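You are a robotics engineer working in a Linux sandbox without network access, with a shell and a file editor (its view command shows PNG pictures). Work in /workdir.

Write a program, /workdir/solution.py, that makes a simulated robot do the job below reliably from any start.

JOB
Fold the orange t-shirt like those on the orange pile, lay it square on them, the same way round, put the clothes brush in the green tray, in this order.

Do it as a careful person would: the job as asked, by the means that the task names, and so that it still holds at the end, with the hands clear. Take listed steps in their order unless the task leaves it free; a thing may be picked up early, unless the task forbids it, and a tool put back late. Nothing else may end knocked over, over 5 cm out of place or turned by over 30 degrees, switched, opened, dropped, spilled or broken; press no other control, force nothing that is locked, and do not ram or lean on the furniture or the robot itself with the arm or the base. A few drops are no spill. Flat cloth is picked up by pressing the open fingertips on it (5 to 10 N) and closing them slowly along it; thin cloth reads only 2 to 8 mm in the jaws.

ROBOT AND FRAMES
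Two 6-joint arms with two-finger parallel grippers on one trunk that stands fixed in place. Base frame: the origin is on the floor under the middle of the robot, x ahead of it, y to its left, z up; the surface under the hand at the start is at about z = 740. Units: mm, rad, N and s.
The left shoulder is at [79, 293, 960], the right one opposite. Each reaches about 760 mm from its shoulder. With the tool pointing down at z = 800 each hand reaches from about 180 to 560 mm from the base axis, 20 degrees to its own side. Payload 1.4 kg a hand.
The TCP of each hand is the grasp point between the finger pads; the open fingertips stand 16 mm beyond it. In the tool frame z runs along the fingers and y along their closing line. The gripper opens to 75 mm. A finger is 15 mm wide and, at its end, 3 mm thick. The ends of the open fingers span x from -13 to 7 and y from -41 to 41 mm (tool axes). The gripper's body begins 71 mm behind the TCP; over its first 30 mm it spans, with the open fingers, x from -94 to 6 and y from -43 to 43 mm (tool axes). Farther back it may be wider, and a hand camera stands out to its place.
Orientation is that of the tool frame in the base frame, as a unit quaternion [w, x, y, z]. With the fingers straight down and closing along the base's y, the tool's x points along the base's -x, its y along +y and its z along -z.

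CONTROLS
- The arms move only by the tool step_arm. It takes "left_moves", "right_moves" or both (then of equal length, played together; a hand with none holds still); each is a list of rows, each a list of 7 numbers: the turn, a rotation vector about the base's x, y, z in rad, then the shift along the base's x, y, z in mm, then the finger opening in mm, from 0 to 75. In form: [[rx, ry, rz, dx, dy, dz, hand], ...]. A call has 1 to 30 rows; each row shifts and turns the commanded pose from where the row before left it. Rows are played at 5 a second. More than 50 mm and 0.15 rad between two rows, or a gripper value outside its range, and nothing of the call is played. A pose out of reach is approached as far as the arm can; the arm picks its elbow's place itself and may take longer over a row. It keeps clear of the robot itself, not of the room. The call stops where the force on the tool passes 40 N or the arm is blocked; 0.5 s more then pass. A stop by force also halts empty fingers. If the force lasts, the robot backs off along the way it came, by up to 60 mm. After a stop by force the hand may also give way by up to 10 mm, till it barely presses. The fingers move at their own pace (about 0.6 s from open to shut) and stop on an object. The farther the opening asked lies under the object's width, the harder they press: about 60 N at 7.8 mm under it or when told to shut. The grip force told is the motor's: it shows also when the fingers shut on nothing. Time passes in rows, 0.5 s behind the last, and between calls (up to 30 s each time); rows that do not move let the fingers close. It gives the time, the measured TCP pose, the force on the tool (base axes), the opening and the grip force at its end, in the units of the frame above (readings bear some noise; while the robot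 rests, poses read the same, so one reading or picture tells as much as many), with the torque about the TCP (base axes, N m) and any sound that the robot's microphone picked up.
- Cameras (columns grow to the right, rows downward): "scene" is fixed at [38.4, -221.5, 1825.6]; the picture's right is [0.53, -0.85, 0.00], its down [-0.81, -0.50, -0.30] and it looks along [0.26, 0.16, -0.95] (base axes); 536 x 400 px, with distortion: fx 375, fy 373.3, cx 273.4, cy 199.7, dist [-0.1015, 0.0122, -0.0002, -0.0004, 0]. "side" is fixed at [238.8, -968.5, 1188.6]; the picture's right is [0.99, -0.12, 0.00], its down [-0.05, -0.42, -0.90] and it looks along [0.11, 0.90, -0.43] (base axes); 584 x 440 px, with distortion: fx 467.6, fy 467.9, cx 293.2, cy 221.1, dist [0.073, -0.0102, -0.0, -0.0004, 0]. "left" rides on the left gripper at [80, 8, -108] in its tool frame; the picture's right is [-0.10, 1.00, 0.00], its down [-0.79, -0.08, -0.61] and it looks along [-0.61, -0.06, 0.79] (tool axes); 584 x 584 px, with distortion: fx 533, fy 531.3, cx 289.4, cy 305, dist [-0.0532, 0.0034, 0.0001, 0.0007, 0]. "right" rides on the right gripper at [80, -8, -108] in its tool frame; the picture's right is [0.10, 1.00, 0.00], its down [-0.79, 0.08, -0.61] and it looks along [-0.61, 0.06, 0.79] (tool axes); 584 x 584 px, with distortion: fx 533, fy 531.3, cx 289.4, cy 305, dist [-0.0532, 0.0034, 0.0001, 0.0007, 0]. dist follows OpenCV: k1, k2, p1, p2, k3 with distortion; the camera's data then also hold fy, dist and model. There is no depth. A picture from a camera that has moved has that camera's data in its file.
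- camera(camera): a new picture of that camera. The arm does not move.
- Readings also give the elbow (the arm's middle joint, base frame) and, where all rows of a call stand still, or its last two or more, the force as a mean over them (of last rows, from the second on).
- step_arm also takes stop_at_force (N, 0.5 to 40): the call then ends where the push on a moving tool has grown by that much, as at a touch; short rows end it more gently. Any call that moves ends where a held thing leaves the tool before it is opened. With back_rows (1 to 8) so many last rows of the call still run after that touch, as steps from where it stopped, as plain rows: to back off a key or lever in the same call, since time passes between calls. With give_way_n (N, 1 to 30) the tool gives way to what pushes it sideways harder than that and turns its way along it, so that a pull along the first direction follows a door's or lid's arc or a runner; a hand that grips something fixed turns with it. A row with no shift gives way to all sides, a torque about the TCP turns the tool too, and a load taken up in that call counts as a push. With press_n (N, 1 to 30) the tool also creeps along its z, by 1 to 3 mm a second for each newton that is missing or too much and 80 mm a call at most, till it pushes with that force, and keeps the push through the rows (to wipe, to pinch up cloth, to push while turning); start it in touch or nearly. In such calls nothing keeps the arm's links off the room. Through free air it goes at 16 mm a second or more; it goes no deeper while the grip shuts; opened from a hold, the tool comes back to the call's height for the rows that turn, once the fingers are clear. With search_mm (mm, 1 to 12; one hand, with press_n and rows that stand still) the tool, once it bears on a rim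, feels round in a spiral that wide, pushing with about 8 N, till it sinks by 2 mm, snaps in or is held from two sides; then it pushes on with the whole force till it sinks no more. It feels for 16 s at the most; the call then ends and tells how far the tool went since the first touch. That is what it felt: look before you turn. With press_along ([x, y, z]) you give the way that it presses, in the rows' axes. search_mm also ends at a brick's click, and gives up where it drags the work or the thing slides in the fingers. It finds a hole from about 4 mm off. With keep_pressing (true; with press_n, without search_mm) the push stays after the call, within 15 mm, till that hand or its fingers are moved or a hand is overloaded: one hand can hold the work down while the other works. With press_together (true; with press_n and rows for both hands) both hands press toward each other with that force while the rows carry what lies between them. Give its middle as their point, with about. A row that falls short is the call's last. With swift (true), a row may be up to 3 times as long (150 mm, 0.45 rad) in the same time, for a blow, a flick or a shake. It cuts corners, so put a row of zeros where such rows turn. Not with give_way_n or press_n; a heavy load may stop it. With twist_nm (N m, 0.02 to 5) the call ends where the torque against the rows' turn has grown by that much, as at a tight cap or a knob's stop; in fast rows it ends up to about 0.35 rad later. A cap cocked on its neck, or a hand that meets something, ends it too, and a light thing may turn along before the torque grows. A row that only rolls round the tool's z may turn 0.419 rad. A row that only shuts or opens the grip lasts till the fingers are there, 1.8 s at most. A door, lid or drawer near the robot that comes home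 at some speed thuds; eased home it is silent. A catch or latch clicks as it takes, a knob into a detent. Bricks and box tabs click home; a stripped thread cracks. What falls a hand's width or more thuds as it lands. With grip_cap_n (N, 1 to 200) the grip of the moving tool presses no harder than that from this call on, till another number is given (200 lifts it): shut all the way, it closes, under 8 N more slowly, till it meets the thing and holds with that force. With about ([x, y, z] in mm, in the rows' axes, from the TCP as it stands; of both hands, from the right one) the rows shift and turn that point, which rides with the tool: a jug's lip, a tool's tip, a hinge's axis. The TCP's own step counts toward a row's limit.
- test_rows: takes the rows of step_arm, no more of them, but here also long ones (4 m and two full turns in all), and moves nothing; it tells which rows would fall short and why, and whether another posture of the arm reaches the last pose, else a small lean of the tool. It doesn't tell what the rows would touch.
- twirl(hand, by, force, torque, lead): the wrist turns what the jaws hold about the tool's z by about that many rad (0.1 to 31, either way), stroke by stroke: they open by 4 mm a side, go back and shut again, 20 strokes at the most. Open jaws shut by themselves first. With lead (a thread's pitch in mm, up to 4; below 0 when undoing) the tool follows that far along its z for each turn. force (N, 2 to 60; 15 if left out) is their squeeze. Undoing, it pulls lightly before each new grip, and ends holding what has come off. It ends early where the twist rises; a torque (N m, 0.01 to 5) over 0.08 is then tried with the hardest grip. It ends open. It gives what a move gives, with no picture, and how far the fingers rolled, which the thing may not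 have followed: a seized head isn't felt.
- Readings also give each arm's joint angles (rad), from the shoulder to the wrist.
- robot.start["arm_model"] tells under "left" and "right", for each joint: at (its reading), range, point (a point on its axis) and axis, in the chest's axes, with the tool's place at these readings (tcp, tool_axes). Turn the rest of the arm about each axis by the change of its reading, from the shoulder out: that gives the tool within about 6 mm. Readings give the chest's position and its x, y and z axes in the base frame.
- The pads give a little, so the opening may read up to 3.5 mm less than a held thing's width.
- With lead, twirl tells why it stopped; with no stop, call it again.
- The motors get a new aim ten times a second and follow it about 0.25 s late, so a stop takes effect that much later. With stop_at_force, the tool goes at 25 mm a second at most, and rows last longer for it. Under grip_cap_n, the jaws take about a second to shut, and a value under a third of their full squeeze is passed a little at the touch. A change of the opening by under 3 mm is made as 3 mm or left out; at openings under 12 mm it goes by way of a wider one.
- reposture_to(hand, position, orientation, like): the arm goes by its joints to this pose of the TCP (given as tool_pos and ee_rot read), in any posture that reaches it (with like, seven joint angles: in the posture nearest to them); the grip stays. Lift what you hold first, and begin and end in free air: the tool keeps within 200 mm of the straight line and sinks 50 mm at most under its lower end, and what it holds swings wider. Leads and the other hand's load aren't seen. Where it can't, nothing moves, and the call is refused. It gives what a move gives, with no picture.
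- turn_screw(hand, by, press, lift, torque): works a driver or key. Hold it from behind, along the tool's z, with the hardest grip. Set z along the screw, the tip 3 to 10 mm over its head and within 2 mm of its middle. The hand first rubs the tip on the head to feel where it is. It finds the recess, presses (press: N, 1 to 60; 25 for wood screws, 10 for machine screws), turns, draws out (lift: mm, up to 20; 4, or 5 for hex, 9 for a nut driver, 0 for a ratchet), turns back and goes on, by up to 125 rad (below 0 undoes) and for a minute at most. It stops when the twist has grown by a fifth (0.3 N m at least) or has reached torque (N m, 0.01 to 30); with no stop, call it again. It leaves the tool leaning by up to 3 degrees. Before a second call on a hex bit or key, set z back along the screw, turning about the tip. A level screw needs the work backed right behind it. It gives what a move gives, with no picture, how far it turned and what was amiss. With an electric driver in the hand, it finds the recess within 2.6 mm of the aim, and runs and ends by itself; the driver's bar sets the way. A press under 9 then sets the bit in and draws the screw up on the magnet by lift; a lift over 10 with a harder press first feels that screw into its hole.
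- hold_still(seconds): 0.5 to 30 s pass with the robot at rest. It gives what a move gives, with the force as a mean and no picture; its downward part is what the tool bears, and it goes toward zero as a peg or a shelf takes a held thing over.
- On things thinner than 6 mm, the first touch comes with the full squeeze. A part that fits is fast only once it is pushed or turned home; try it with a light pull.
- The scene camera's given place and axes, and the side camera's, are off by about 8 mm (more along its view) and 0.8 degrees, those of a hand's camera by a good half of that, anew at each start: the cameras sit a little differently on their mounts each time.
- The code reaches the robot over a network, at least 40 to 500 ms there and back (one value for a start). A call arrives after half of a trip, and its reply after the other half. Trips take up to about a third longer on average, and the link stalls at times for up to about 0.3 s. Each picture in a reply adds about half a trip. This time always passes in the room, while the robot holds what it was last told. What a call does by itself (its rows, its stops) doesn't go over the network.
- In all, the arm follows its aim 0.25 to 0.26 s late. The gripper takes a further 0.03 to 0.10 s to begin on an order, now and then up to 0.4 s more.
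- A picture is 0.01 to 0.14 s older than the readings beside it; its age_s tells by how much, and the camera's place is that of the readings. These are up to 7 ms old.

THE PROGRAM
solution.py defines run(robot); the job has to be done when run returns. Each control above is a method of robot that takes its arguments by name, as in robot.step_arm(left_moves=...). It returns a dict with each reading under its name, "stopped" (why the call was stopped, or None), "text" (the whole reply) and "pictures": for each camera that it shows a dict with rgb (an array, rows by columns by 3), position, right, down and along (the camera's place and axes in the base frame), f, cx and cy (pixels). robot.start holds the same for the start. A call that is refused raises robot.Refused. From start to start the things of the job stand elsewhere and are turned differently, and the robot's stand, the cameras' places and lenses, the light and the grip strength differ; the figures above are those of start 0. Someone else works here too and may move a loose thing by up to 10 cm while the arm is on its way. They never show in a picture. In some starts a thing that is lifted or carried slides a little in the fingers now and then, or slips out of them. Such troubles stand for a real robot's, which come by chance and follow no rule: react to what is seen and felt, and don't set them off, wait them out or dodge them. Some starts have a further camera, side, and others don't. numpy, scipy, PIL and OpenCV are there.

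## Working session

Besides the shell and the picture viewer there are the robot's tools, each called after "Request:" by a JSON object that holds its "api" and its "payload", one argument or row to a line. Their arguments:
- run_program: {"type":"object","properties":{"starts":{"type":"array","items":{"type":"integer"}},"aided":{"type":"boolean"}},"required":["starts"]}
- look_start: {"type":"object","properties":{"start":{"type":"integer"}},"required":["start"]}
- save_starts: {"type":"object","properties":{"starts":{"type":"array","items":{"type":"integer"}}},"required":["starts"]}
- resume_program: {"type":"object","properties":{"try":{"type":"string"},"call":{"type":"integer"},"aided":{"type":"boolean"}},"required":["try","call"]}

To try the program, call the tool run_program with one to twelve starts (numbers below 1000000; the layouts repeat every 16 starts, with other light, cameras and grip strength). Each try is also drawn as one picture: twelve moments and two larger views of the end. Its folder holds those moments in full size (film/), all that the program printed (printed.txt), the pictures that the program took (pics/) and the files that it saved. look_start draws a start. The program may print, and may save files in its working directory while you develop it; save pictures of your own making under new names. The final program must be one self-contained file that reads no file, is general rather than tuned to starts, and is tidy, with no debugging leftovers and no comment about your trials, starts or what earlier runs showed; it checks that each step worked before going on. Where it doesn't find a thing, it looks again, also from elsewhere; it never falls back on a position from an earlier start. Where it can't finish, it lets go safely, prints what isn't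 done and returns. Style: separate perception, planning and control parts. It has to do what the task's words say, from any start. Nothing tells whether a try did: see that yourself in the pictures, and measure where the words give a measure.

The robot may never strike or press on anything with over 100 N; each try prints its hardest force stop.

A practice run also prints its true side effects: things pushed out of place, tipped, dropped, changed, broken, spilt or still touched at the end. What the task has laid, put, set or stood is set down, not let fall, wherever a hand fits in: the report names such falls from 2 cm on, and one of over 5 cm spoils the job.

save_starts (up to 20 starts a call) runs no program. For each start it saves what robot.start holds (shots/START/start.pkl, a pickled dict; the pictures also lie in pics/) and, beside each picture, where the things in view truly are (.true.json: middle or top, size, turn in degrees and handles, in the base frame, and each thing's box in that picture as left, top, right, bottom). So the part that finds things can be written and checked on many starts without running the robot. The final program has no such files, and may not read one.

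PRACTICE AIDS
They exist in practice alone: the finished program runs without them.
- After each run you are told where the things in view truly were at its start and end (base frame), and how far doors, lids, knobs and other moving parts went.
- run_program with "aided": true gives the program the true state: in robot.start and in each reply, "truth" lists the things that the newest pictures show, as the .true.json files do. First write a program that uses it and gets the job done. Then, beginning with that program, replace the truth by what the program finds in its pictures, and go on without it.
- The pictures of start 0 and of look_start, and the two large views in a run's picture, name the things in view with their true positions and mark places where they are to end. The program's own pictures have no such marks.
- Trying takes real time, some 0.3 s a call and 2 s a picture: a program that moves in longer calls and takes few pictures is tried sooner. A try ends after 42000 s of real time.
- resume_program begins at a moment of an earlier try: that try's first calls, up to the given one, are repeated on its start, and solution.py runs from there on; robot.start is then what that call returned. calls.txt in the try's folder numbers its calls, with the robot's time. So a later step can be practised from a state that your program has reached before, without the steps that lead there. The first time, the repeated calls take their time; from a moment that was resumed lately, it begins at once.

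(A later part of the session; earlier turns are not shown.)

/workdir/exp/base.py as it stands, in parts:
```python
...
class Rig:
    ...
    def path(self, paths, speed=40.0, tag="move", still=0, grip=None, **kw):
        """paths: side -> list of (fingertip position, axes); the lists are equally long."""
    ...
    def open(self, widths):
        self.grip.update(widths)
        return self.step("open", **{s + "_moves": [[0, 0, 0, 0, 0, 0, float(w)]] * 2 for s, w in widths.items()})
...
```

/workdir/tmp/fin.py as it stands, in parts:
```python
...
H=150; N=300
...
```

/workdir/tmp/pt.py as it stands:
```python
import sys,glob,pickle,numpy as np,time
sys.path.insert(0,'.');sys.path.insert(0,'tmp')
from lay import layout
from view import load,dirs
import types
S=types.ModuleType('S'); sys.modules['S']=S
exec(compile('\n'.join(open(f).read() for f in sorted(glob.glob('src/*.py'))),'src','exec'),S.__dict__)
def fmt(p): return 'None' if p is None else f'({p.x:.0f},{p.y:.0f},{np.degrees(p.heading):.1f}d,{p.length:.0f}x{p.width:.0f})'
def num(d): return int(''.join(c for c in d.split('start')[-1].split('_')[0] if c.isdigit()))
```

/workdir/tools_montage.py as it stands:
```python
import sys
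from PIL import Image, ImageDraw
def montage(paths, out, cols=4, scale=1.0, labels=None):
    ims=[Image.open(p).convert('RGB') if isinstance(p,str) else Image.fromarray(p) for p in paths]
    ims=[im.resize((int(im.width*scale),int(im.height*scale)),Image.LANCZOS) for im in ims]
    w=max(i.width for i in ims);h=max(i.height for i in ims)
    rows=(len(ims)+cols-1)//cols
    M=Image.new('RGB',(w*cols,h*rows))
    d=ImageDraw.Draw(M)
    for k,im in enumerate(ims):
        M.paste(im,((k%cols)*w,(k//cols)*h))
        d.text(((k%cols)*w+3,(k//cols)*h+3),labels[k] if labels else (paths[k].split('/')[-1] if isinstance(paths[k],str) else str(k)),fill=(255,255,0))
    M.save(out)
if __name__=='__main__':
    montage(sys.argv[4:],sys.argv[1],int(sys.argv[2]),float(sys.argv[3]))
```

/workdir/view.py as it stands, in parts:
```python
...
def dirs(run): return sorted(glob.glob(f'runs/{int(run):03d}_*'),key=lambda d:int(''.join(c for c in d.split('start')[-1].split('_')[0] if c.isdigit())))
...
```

Request:
{"api": "run_program", "payload": {
  "starts": [243,244,249,253,254,261,262,263,269,277,278,285],
  "aided": true
}}

```text
start 243: the program ran to its end; ended at 289 s after 124 calls; force stops 0; side effects: none; picture: runs/035_start243/film.png
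truly, at the start (base frame, mm): orange shop t-shirt middle [562.0, 185.0, 742.0], its own corners (two of the hem, then the upper outer ends) [[772.0, 41.0, 742.0], [762.0, 342.0, 743.0], [453.0, 411.0, 743.0], [469.0, -49.0, 743.0]], the middle of its top edge [382.0, 179.0, 742.0], 100% lying open; clothes brush middle [480.0, 567.0, 755.0], turned -38.0 degrees; green tray top [505.0, -345.0, 744.0], turned -90.0 degrees; folded orange t-shirt middle [496.0, -166.0, 770.0], turned -86.0 degrees; folded orange t-shirt middle [503.0, -171.0, 750.0], turned -88.0 degrees; green tray middle [505.0, -345.0, 750.0], turned -90.0 degrees
truly, at the end (base frame, mm): orange shop t-shirt middle [486.0, -162.0, 794.0], its own corners (two of the hem, then the upper outer ends) [[547.0, -118.0, 788.0], [576.0, -168.0, 786.0], [544.0, -132.0, 786.0], [551.0, -190.0, 798.0]], the middle of its top edge [586.0, -163.0, 783.0], 29% lying open; clothes brush middle [501.0, -340.0, 759.0], turned -84.0 degrees; green tray top [505.0, -345.0, 744.0], turned -90.0 degrees; green tray middle [505.0, -345.0, 750.0], turned -90.0 degrees; crushed cardboard box middle [334.0, -800.0, 870.0], turned 0.0 degrees; folded orange t-shirt middle [496.0, -166.0, 770.0], turned -86.0 degrees; folded orange t-shirt middle [503.0, -171.0, 750.0], turned -88.0 degrees

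start 244: the program ran to its end; ended at 274 s after 128 calls; force stops 0; side effects: none; picture: runs/035_start244/film.png
truly, at the start (base frame, mm): orange shop t-shirt middle [562.0, -15.0, 742.0], its own corners (two of the hem, then the upper outer ends) [[772.0, -159.0, 742.0], [762.0, 142.0, 743.0], [453.0, 211.0, 743.0], [469.0, -249.0, 743.0]], the middle of its top edge [382.0, -21.0, 742.0], 100% lying open; clothes brush middle [419.0, 388.0, 755.0], turned -3.0 degrees; green tray top [505.0, -545.0, 744.0], turned -90.0 degrees; folded orange t-shirt middle [478.0, -362.0, 770.0], turned -85.0 degrees; folded orange t-shirt middle [485.0, -367.0, 750.0], turned -88.0 degrees; green tray middle [505.0, -545.0, 750.0], turned -90.0 degrees
truly, at the end (base frame, mm): orange shop t-shirt middle [476.0, -356.0, 795.0], its own corners (two of the hem, then the upper outer ends) [[532.0, -345.0, 789.0], [581.0, -391.0, 787.0], [503.0, -306.0, 798.0], [550.0, -365.0, 795.0]], the middle of its top edge [577.0, -371.0, 786.0], 27% lying open; clothes brush middle [499.0, -546.0, 759.0], turned -93.0 degrees; green tray top [505.0, -545.0, 744.0], turned -90.0 degrees; folded orange t-shirt middle [478.0, -362.0, 770.0], turned -85.0 degrees; folded orange t-shirt middle [485.0, -367.0, 750.0], turned -88.0 degrees; green tray middle [505.0, -545.0, 750.0], turned -90.0 degrees

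start 249: the program ran to its end; ended at 321 s after 129 calls; force stops 0; side effects: none; picture: runs/035_start249/film.png
truly, at the start (base frame, mm): orange shop t-shirt middle [562.0, 135.0, 742.0], its own corners (two of the hem, then the upper outer ends) [[772.0, -9.0, 742.0], [762.0, 292.0, 743.0], [453.0, 361.0, 743.0], [469.0, -99.0, 743.0]], the middle of its top edge [382.0, 129.0, 742.0], 100% lying open; clothes brush middle [456.0, 459.0, 755.0], turned 80.0 degrees; green tray top [505.0, -395.0, 744.0], turned -90.0 degrees; folded orange t-shirt middle [454.0, -214.0, 770.0], turned -87.0 degrees; folded orange t-shirt middle [461.0, -221.0, 750.0], turned -89.0 degrees; green tray middle [505.0, -395.0, 750.0], turned -90.0 degrees
truly, at the end (base frame, mm): orange shop t-shirt middle [446.0, -225.0, 795.0], its own corners (two of the hem, then the upper outer ends) [[542.0, -163.0, 787.0], [530.0, -261.0, 794.0], [491.0, -209.0, 785.0], [474.0, -283.0, 801.0]], the middle of its top edge [541.0, -206.0, 785.0], 26% lying open; clothes brush middle [504.0, -397.0, 759.0], turned 94.0 degrees; green tray top [505.0, -395.0, 744.0], turned -90.0 degrees; green tray middle [505.0, -395.0, 750.0], turned -90.0 degrees; folded orange t-shirt middle [453.0, -215.0, 770.0], turned -87.0 degrees; folded orange t-shirt middle [461.0, -221.0, 750.0], turned -89.0 degrees

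start 253: the program ran to its end; ended at 278 s after 128 calls; force stops 0; side effects: none; picture: runs/035_start253/film.png
truly, at the start (base frame, mm): orange shop t-shirt middle [462.0, 135.0, 742.0], its own corners (two of the hem, then the upper outer ends) [[672.0, -9.0, 742.0], [662.0, 292.0, 743.0], [353.0, 361.0, 743.0], [369.0, -99.0, 743.0]], the middle of its top edge [282.0, 129.0, 742.0], 100% lying open; clothes brush middle [435.0, 542.0, 755.0], turned -17.0 degrees; green tray top [405.0, -395.0, 744.0], turned -90.0 degrees; folded orange t-shirt middle [388.0, -221.0, 770.0], turned -89.0 degrees; folded orange t-shirt middle [395.0, -227.0, 750.0], turned -91.0 degrees; green tray middle [405.0, -395.0, 750.0], turned -90.0 degrees
truly, at the end (base frame, mm): orange shop t-shirt middle [374.0, -232.0, 796.0], its own corners (two of the hem, then the upper outer ends) [[443.0, -202.0, 792.0], [469.0, -258.0, 786.0], [412.0, -193.0, 800.0], [400.0, -262.0, 793.0]], the middle of its top edge [468.0, -225.0, 783.0], 27% lying open; clothes brush middle [398.0, -396.0, 759.0], turned -91.0 degrees; green tray top [405.0, -395.0, 744.0], turned -90.0 degrees; green tray middle [405.0, -395.0, 750.0], turned -90.0 degrees; folded orange t-shirt middle [388.0, -221.0, 770.0], turned -89.0 degrees; folded orange t-shirt middle [395.0, -227.0, 750.0], turned -91.0 degrees; crushed cardboard box middle [234.0, -850.0, 870.0], turned 0.0 degrees

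start 254: the program ran to its end; ended at 324 s after 142 calls; force stops 0; side effects: none; picture: runs/035_start254/film.png
truly, at the start (base frame, mm): orange shop t-shirt middle [412.0, 135.0, 742.0], its own corners (two of the hem, then the upper outer ends) [[622.0, -9.0, 742.0], [612.0, 292.0, 743.0], [303.0, 361.0, 743.0], [319.0, -99.0, 743.0]], the middle of its top edge [232.0, 129.0, 742.0], 100% lying open; clothes brush middle [256.0, 396.0, 755.0], turned -179.0 degrees; green tray top [355.0, -395.0, 744.0], turned -90.0 degrees; folded orange t-shirt middle [338.0, -214.0, 770.0], turned -83.0 degrees; folded orange t-shirt middle [345.0, -216.0, 750.0], turned -85.0 degrees; green tray middle [355.0, -395.0, 750.0], turned -90.0 degrees
truly, at the end (base frame, mm): orange shop t-shirt middle [331.0, -224.0, 794.0], its own corners (two of the hem, then the upper outer ends) [[415.0, -179.0, 785.0], [420.0, -260.0, 786.0], [374.0, -182.0, 791.0], [360.0, -265.0, 795.0]], the middle of its top edge [428.0, -220.0, 782.0], 27% lying open; clothes brush middle [352.0, -396.0, 759.0], turned 90.0 degrees; green tray top [355.0, -395.0, 744.0], turned -90.0 degrees; green tray middle [355.0, -395.0, 750.0], turned -90.0 degrees; crushed cardboard box middle [184.0, -850.0, 870.0], turned 0.0 degrees; folded orange t-shirt middle [338.0, -214.0, 770.0], turned -83.0 degrees; folded orange t-shirt middle [345.0, -217.0, 750.0], turned -85.0 degrees

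start 261: the program ran to its end; ended at 263 s after 130 calls; force stops 0; side effects: none; picture: runs/035_start261/film.png
truly, at the start (base frame, mm): orange shop t-shirt middle [462.0, 35.0, 742.0], its own corners (two of the hem, then the upper outer ends) [[672.0, -109.0, 742.0], [662.0, 192.0, 743.0], [353.0, 261.0, 743.0], [369.0, -199.0, 743.0]], the middle of its top edge [282.0, 29.0, 742.0], 100% lying open; clothes brush middle [415.0, 429.0, 755.0], turned -62.0 degrees; green tray top [405.0, -495.0, 744.0], turned -90.0 degrees; folded orange t-shirt middle [384.0, -318.0, 770.0], turned -87.0 degrees; folded orange t-shirt middle [391.0, -324.0, 750.0], turned -90.0 degrees
truly, at the end (base frame, mm): orange shop t-shirt middle [382.0, -325.0, 795.0], its own corners (two of the hem, then the upper outer ends) [[448.0, -279.0, 786.0], [479.0, -360.0, 785.0], [446.0, -307.0, 787.0], [434.0, -354.0, 796.0]], the middle of its top edge [476.0, -317.0, 784.0], 28% lying open; clothes brush middle [400.0, -495.0, 759.0], turned -91.0 degrees; green tray top [405.0, -495.0, 744.0], turned -90.0 degrees; folded orange t-shirt middle [384.0, -318.0, 770.0], turned -87.0 degrees; folded orange t-shirt middle [391.0, -324.0, 750.0], turned -90.0 degrees; green tray middle [405.0, -495.0, 750.0], turned -90.0 degrees

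start 262: the program ran to its end; ended at 306 s after 136 calls; force stops 0; side effects: none; picture: runs/035_start262/film.png
truly, at the start (base frame, mm): orange shop t-shirt middle [562.0, 85.0, 742.0], its own corners (two of the hem, then the upper outer ends) [[772.0, -59.0, 742.0], [762.0, 242.0, 743.0], [453.0, 311.0, 743.0], [469.0, -149.0, 743.0]], the middle of its top edge [382.0, 79.0, 742.0], 100% lying open; clothes brush middle [483.0, 399.0, 755.0], turned 127.0 degrees; green tray top [505.0, -445.0, 744.0], turned -90.0 degrees; folded orange t-shirt middle [495.0, -268.0, 770.0], turned -98.0 degrees; folded orange t-shirt middle [498.0, -275.0, 750.0], turned -100.0 degrees
truly, at the end (base frame, mm): orange shop t-shirt middle [479.0, -265.0, 796.0], its own corners (two of the hem, then the upper outer ends) [[561.0, -209.0, 783.0], [547.0, -307.0, 785.0], [530.0, -242.0, 787.0], [502.0, -330.0, 800.0]], the middle of its top edge [583.0, -283.0, 782.0], 29% lying open; clothes brush middle [513.0, -443.0, 759.0], turned 96.0 degrees; green tray top [505.0, -445.0, 744.0], turned -90.0 degrees; green tray middle [505.0, -445.0, 750.0], turned -90.0 degrees; folded orange t-shirt middle [494.0, -268.0, 770.0], turned -98.0 degrees; folded orange t-shirt middle [498.0, -275.0, 750.0], turned -100.0 degrees

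start 263: the program ran to its end; ended at 291 s after 129 calls; force stops 0; side effects: none; picture: runs/035_start263/film.png
truly, at the start (base frame, mm): orange shop t-shirt middle [462.0, 185.0, 742.0], its own corners (two of the hem, then the upper outer ends) [[672.0, 41.0, 742.0], [662.0, 342.0, 743.0], [353.0, 411.0, 743.0], [369.0, -49.0, 743.0]], the middle of its top edge [282.0, 179.0, 742.0], 100% lying open; clothes brush middle [413.0, 521.0, 755.0], turned 136.0 degrees; green tray top [405.0, -345.0, 744.0], turned -90.0 degrees; folded orange t-shirt middle [382.0, -177.0, 770.0], turned -83.0 degrees; folded orange t-shirt middle [389.0, -180.0, 750.0], turned -85.0 degrees; green tray middle [405.0, -345.0, 750.0], turned -90.0 degrees
truly, at the end (base frame, mm): orange shop t-shirt middle [359.0, -185.0, 794.0], its own corners (two of the hem, then the upper outer ends) [[426.0, -130.0, 794.0], [475.0, -216.0, 793.0], [388.0, -153.0, 789.0], [413.0, -218.0, 796.0]], the middle of its top edge [455.0, -165.0, 785.0], 29% lying open; clothes brush middle [406.0, -344.0, 759.0], turned 89.0 degrees; green tray top [405.0, -345.0, 744.0], turned -90.0 degrees; green tray middle [405.0, -345.0, 750.0], turned -90.0 degrees; folded orange t-shirt middle [382.0, -177.0, 770.0], turned -83.0 degrees; folded orange t-shirt middle [389.0, -180.0, 750.0], turned -85.0 degrees; crushed cardboard box middle [234.0, -800.0, 870.0], turned 0.0 degrees

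start 269: the program ran to its end; ended at 294 s after 129 calls; force stops 0; side effects: none; picture: runs/035_start269/film.png
truly, at the start (base frame, mm): orange shop t-shirt middle [462.0, 135.0, 742.0], its own corners (two of the hem, then the upper outer ends) [[672.0, -9.0, 742.0], [662.0, 292.0, 743.0], [353.0, 361.0, 743.0], [369.0, -99.0, 743.0]], the middle of its top edge [282.0, 129.0, 742.0], 100% lying open; clothes brush middle [435.0, 542.0, 755.0], turned -17.0 degrees; green tray top [405.0, -395.0, 744.0], turned -90.0 degrees; folded orange t-shirt middle [388.0, -221.0, 770.0], turned -89.0 degrees; folded orange t-shirt middle [395.0, -227.0, 750.0], turned -91.0 degrees; green tray middle [405.0, -395.0, 750.0], turned -90.0 degrees
truly, at the end (base frame, mm): orange shop t-shirt middle [371.0, -227.0, 795.0], its own corners (two of the hem, then the upper outer ends) [[460.0, -200.0, 789.0], [465.0, -257.0, 788.0], [409.0, -181.0, 792.0], [404.0, -272.0, 795.0]], the middle of its top edge [466.0, -230.0, 786.0], 25% lying open; clothes brush middle [400.0, -393.0, 759.0], turned -91.0 degrees; green tray top [405.0, -395.0, 744.0], turned -90.0 degrees; green tray middle [405.0, -395.0, 750.0], turned -90.0 degrees; folded orange t-shirt middle [388.0, -221.0, 770.0], turned -89.0 degrees; folded orange t-shirt middle [395.0, -227.0, 750.0], turned -91.0 degrees; crushed cardboard box middle [234.0, -850.0, 870.0], turned 0.0 degrees

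start 277: the program ran to its end; ended at 302 s after 136 calls; force stops 0; side effects: none; picture: runs/035_start277/film.png
truly, at the start (base frame, mm): orange shop t-shirt middle [462.0, 35.0, 742.0], its own corners (two of the hem, then the upper outer ends) [[672.0, -109.0, 742.0], [662.0, 192.0, 743.0], [353.0, 261.0, 743.0], [369.0, -199.0, 743.0]], the middle of its top edge [282.0, 29.0, 742.0], 100% lying open; clothes brush middle [415.0, 429.0, 755.0], turned -62.0 degrees; green tray top [405.0, -495.0, 744.0], turned -90.0 degrees; folded orange t-shirt middle [384.0, -318.0, 770.0], turned -87.0 degrees; folded orange t-shirt middle [391.0, -324.0, 750.0], turned -90.0 degrees; green tray middle [405.0, -495.0, 750.0], turned -90.0 degrees
truly, at the end (base frame, mm): orange shop t-shirt middle [373.0, -317.0, 797.0], its own corners (two of the hem, then the upper outer ends) [[428.0, -299.0, 789.0], [448.0, -336.0, 791.0], [437.0, -284.0, 792.0], [420.0, -353.0, 801.0]], the middle of its top edge [462.0, -298.0, 785.0], 26% lying open; clothes brush middle [403.0, -494.0, 763.0], turned -91.0 degrees; green tray top [405.0, -495.0, 744.0], turned -90.0 degrees; folded orange t-shirt middle [384.0, -318.0, 770.0], turned -87.0 degrees; folded orange t-shirt middle [391.0, -324.0, 750.0], turned -90.0 degrees; green tray middle [405.0, -495.0, 750.0], turned -90.0 degrees

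start 278: the program ran to its end; ended at 276 s after 129 calls; force stops 0; side effects: none; picture: runs/035_start278/film.png
truly, at the start (base frame, mm): orange shop t-shirt middle [562.0, 85.0, 742.0], its own corners (two of the hem, then the upper outer ends) [[772.0, -59.0, 742.0], [762.0, 242.0, 743.0], [453.0, 311.0, 743.0], [469.0, -149.0, 743.0]], the middle of its top edge [382.0, 79.0, 742.0], 100% lying open; clothes brush middle [483.0, 399.0, 755.0], turned 127.0 degrees; green tray top [505.0, -445.0, 744.0], turned -90.0 degrees; folded orange t-shirt middle [495.0, -268.0, 770.0], turned -98.0 degrees; folded orange t-shirt middle [498.0, -275.0, 750.0], turned -100.0 degrees; green tray middle [505.0, -445.0, 750.0], turned -90.0 degrees
truly, at the end (base frame, mm): orange shop t-shirt middle [477.0, -263.0, 795.0], its own corners (two of the hem, then the upper outer ends) [[541.0, -247.0, 785.0], [525.0, -298.0, 785.0], [516.0, -290.0, 790.0], [544.0, -304.0, 793.0]], the middle of its top edge [585.0, -282.0, 782.0], 30% lying open; clothes brush middle [507.0, -444.0, 759.0], turned 95.0 degrees; green tray top [505.0, -445.0, 744.0], turned -90.0 degrees; green tray middle [505.0, -445.0, 750.0], turned -90.0 degrees; folded orange t-shirt middle [495.0, -268.0, 770.0], turned -98.0 degrees; folded orange t-shirt middle [498.0, -275.0, 750.0], turned -100.0 degrees

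start 285: the program ran to its end; ended at 343 s after 136 calls; force stops 0; side effects: none; picture: runs/035_start285/film.png
truly, at the start (base frame, mm): orange shop t-shirt middle [462.0, 135.0, 742.0], its own corners (two of the hem, then the upper outer ends) [[672.0, -9.0, 742.0], [662.0, 292.0, 743.0], [353.0, 361.0, 743.0], [369.0, -99.0, 743.0]], the middle of its top edge [282.0, 129.0, 742.0], 100% lying open; clothes brush middle [435.0, 542.0, 755.0], turned -17.0 degrees; green tray top [405.0, -395.0, 744.0], turned -90.0 degrees; folded orange t-shirt middle [388.0, -221.0, 770.0], turned -89.0 degrees; folded orange t-shirt middle [395.0, -227.0, 750.0], turned -91.0 degrees; green tray middle [405.0, -395.0, 750.0], turned -90.0 degrees
truly, at the end (base frame, mm): orange shop t-shirt middle [378.0, -236.0, 795.0], its own corners (two of the hem, then the upper outer ends) [[462.0, -154.0, 789.0], [462.0, -255.0, 786.0], [406.0, -190.0, 788.0], [411.0, -284.0, 797.0]], the middle of its top edge [475.0, -227.0, 782.0], 27% lying open; clothes brush middle [398.0, -396.0, 759.0], turned -91.0 degrees; green tray top [405.0, -395.0, 744.0], turned -90.0 degrees; green tray middle [405.0, -395.0, 750.0], turned -90.0 degrees; folded orange t-shirt middle [388.0, -221.0, 770.0], turned -89.0 degrees; folded orange t-shirt middle [395.0, -227.0, 750.0], turned -91.0 degrees; crushed cardboard box middle [234.0, -850.0, 870.0], turned 0.0 degrees
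```

```bash
cd /workdir && cat > tmp/st.py <<'EOF'
"""hem gap, cuff overlap, neck offset at the stages of the hang (exp/v11)"""
import sys,re,ast
sys.path.insert(0,'tmp')
from pt import *
def I(a): return ','.join(f'{x:.0f}' for x in np.ravel(a))
def hands(l): 
    return {m[0]:(np.array(m[1].split(),float),np.array(m[2].split(),float),float(m[3])) for m in re.findall(r'\| ([lr])\d+ \[([-\d ]+)\] \[([-\d ]+)\] F=\[[-\d ]+\] w=([\d.]+)',l)}
R=[]
for run in sys.argv[1:]:
  for d in dirs(run):
    n=num(d); A=open(d+'/log.txt').read().split('\n'); H={}; out=f'{n} L{n%16:<2}'; row=[]
    for i,l in enumerate(A):
        if ' t=' in l: H.update(hands(l))
        if l.startswith('   # '):
            t=next((ast.literal_eval(x) for x in A[i+1:i+3] if x.startswith('{')),None)
            if t is None: out+=' | -'; row+=[np.nan]*3; continue
            a,b=H['l'][0],H['r'][0]; u=(a-b)[:2]/np.linalg.norm((a-b)[:2]); m=(a+b)[:2]/2
            o=(np.array(t['own_corners'])[:,:2]-m)@u; c=(np.array(t['neck'][:2])-m)@u
            out+=f" | {l[5:8]} n{c:.0f} h{I(o[:2])} c{I(o[2:])}".ljust(29); row+=[c,o[0]-o[1],o[2]-o[3]]
    print(out); R.append(row)
print(np.nanmean(R,0).reshape(-1,3).T.round(0)); print(np.nanstd(R,0).reshape(-1,3).T.round(0))
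EOF
python3 tmp/st.py 035; python3 tmp/fin.py 035 | sed 's/pile .*|//'; grep -h "> errors" runs/035*/log.txt | tr -s ' ' | tr '\n' ' '
```

```text
243 L3  | pin n-2 h11,-41 c52,-48    | hal n-10 h42,-1 c19,-38    | top n4 h40,1 c31,-28       | car n11 h42,-1 c31,-21     | lan n10 h35,0 c27,-17      | lai n4 h50,-1 c36,-22     
244 L4  | pin n-12 h22,-24 c50,-41   | hal n-38 h26,-15 c44,-38   | top n-40 h20,-38 c33,-42   | car n-51 h16,-44 c28,-47   | lan n-57 h4,-59 c38,-48    | lai n-52 h-3,-58 c41,-45  
249 L9  | pin n5 h41,-41 c51,-57     | hal n7 h45,-34 c15,-61     | top n13 h40,-30 c14,-60    | car n15 h43,-37 c13,-59    | lan n13 h45,-43 c12,-59    | lai n19 h54,-42 c17,-59   
253 L13 | pin n-6 h41,-8 c45,-23     | hal n-26 h16,-25 c24,-38   | top n-23 h18,-26 c27,-37   | car n-7 h27,-26 c32,-36    | lan n-12 h18,-38 c29,-38   | lai n-5 h17,-39 c30,-38   
254 L14 | pin n3 h33,-19 c49,-31     | hal n-4 h27,-24 c39,-38    | top n-3 h21,-26 c36,-40    | car n3 h27,-25 c39,-38     | lan n-8 h28,-38 c35,-44    | lai n-12 h32,-49 c34,-46  
261 L5  | pin n-1 h35,-30 c43,-44    | hal n12 h46,-18 c30,-28    | top n19 h51,-14 c36,-24    | car n32 h53,-6 c43,-12     | lan n24 h48,-24 c35,-17    | lai n-2 h34,-60 c14,-40   
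262 L6  | pin n4 h47,-19 c41,-43     | hal n-21 h8,-46 c24,-57    | top n-25 h11,-47 c21,-59   | car n-6 h28,-40 c31,-54    | lan n-1 h24,-41 c34,-55    | lai n3 h29,-47 c29,-56    
263 L7  | pin n-17 h40,-17 c20,-65   | hal n-21 h34,-28 c19,-68   | top n-19 h22,-44 c17,-68   | car n8 h35,-29 c27,-44     | lan n8 h36,-50 c24,-43     | lai n3 h41,-50 c25,-43    
269 L13 | pin n-22 h51,-8 c37,-52    | hal n-24 h14,-31 c32,-57   | top n-28 h4,-32 c27,-58    | car n-18 h15,-32 c34,-56   | lan n-21 h10,-42 c34,-57   | lai n-16 h15,-42 c38,-53  
277 L5  | pin n-4 h12,-20 c43,-45    | hal n1 h13,-3 c34,-45      | top n9 h18,0 c39,-38       | car n30 h30,3 c43,-26      | lan n28 h23,-10 c33,-27    | lai n-4 h3,-39 c15,-51    
278 L6  | pin n3 h46,-25 c56,-53     | hal n-15 h6,-30 c-12,-56   | top n-20 h-1,-41 c-19,-59  | car n6 h14,-32 c-8,-44     | lan n5 h16,-31 c-14,-42    | lai n3 h14,-54 c-25,-41   
285 L13 | pin n-6 h79,-4 c47,-55     | hal n-39 h40,-16 c22,-70   | top n-37 h37,-27 c21,-72   | car n-26 h51,-24 c26,-70   | lan n-25 h47,-32 c28,-68   | lai n-3 h67,-34 c36,-58   
[[ -5. -15. -12.  -0.  -3.  -5.]
 [ 59.  49.  51.  56.  62.  72.]
 [ 91.  74.  72.  71.  69.  70.]]
[[ 8. 16. 19. 22. 23. 17.]
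 [14. 15. 15. 14. 17. 19.]
 [11. 14. 14. 16. 20. 20.]]
243 L3  edges far,near,left,right [ 3. -8.  8. -6.] size 11,14 turn 2 133
244 L4  edges far,near,left,right [12. -1.  9.  1.] size 13,8 turn 2 111
249 L9  edges far,near,left,right [  3.  -4.   1. -10.] size 7,11 turn -4 141
253 L13  edges far,near,left,right [  1.  -5.   1. -15.] size 6,16 turn -2 138
254 L14  edges far,near,left,right [  7.  -1.   0. -17.] size 8,17 turn -4 157
261 L5  edges far,near,left,right [  8.  -8.   2. -15.] size 16,17 turn -1 141
262 L6  edges far,near,left,right [ 6. -7.  9. -6.] size 13,15 turn 4 146
263 L7  edges far,near,left,right [ -2. -22.  11. -14.] size 20,25 turn 11 140
269 L13  edges far,near,left,right [ -6. -14.  -4.   2.] size 8,-6 turn 0 142
277 L5  edges far,near,left,right [  5. -18.   2.  -1.] size 23,3 turn 2 148
278 L6  edges far,near,left,right [  3. -13.   4.  -3.] size 16,7 turn 3 139
285 L13  edges far,near,left,right [  2.  -9.  -4. -10.] size 11,6 turn -0 152
 > errors [ 0. -7.5 -0.5]  > errors [ 4.5 -21. 4. ]  > errors [ 4.5 -16.5 7.8]  > errors [-3. 19.5 -8. ]  > errors [ -1.5 3. -15.2]  > errors [ -6. -4.5 -16.5]  > errors [ 1.5 -15. -10.7]  > errors [-9. 21. 0.5]  > errors [ 6. 0. -6.8]  > errors [ 1.5 21. -10. ]  > errors [ 1.5 1.5 -5. ]  > errors [-15. 3. -7.]  > errors [-10.5 -9. -3. ]  > errors [-4.5 12. -6.3]  > errors [ 6. 22.5 -1.5]  > errors [-1.5 0. -3. ]  > errors [-3. 0. -9.] 
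```

View /workdir/tmp/a.png

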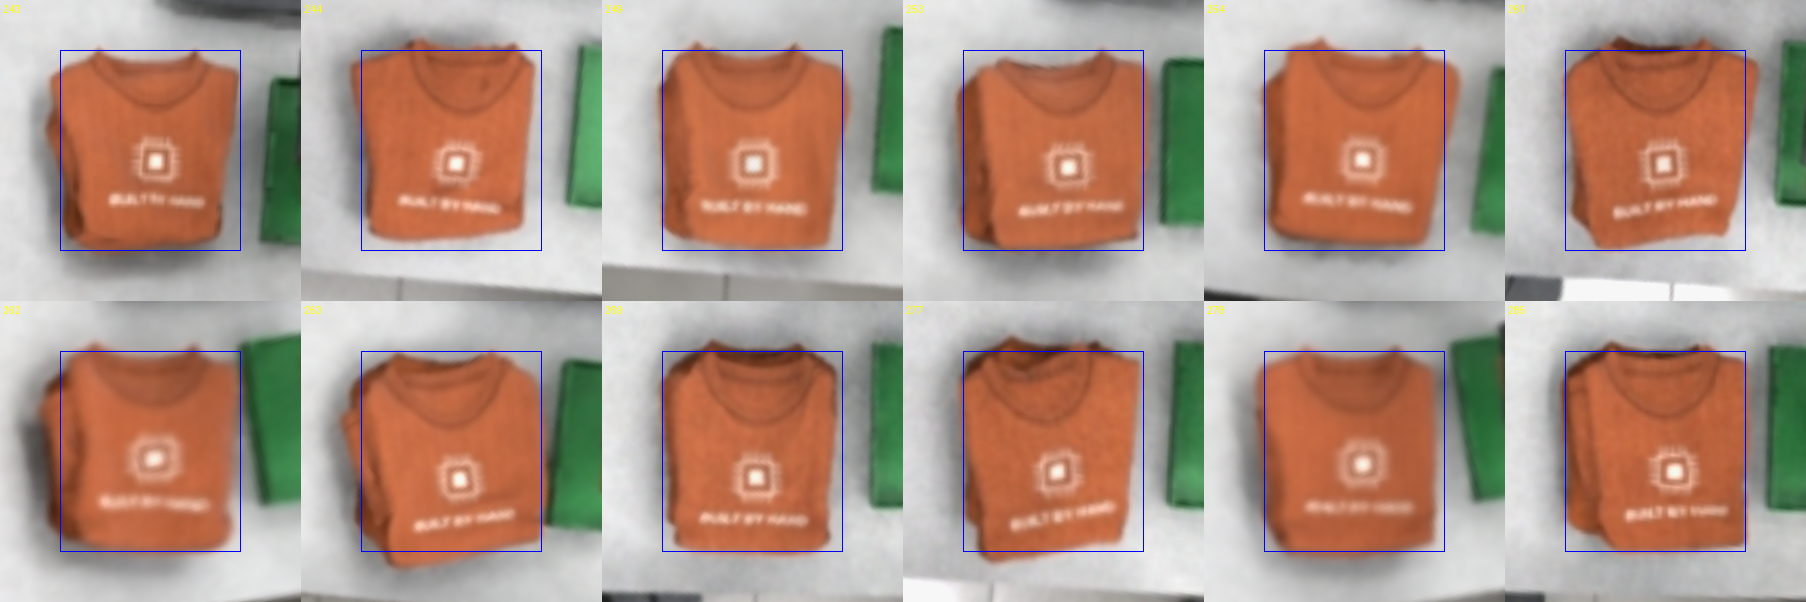

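```bash
cd /workdir && wc -l src/*.py && cat mk2.py
```

```text
   88 src/0_head.py
  342 src/1_perception.py
  405 src/2_planning.py
  148 src/3_control.py
  309 src/4_job.py
 1292 total
import sys,glob,pickle
src='\n\n'.join(open(f).read() for f in sorted(glob.glob('src/*.py')))
if sys.argv[1:]:
    ids={tuple(int(round(x*10)) for x in pickle.load(open(d+'/start.pkl','rb'))['pictures']['scene']['position']):int(d[6:]) for d in glob.glob('shots/*')}
    src+="\n\nIDS="+repr(ids)+"\n"+'\n'.join(open(f).read() for f in sys.argv[1:])
compile(src,'solution.py','exec')
open('solution.py','w').write(src)
```

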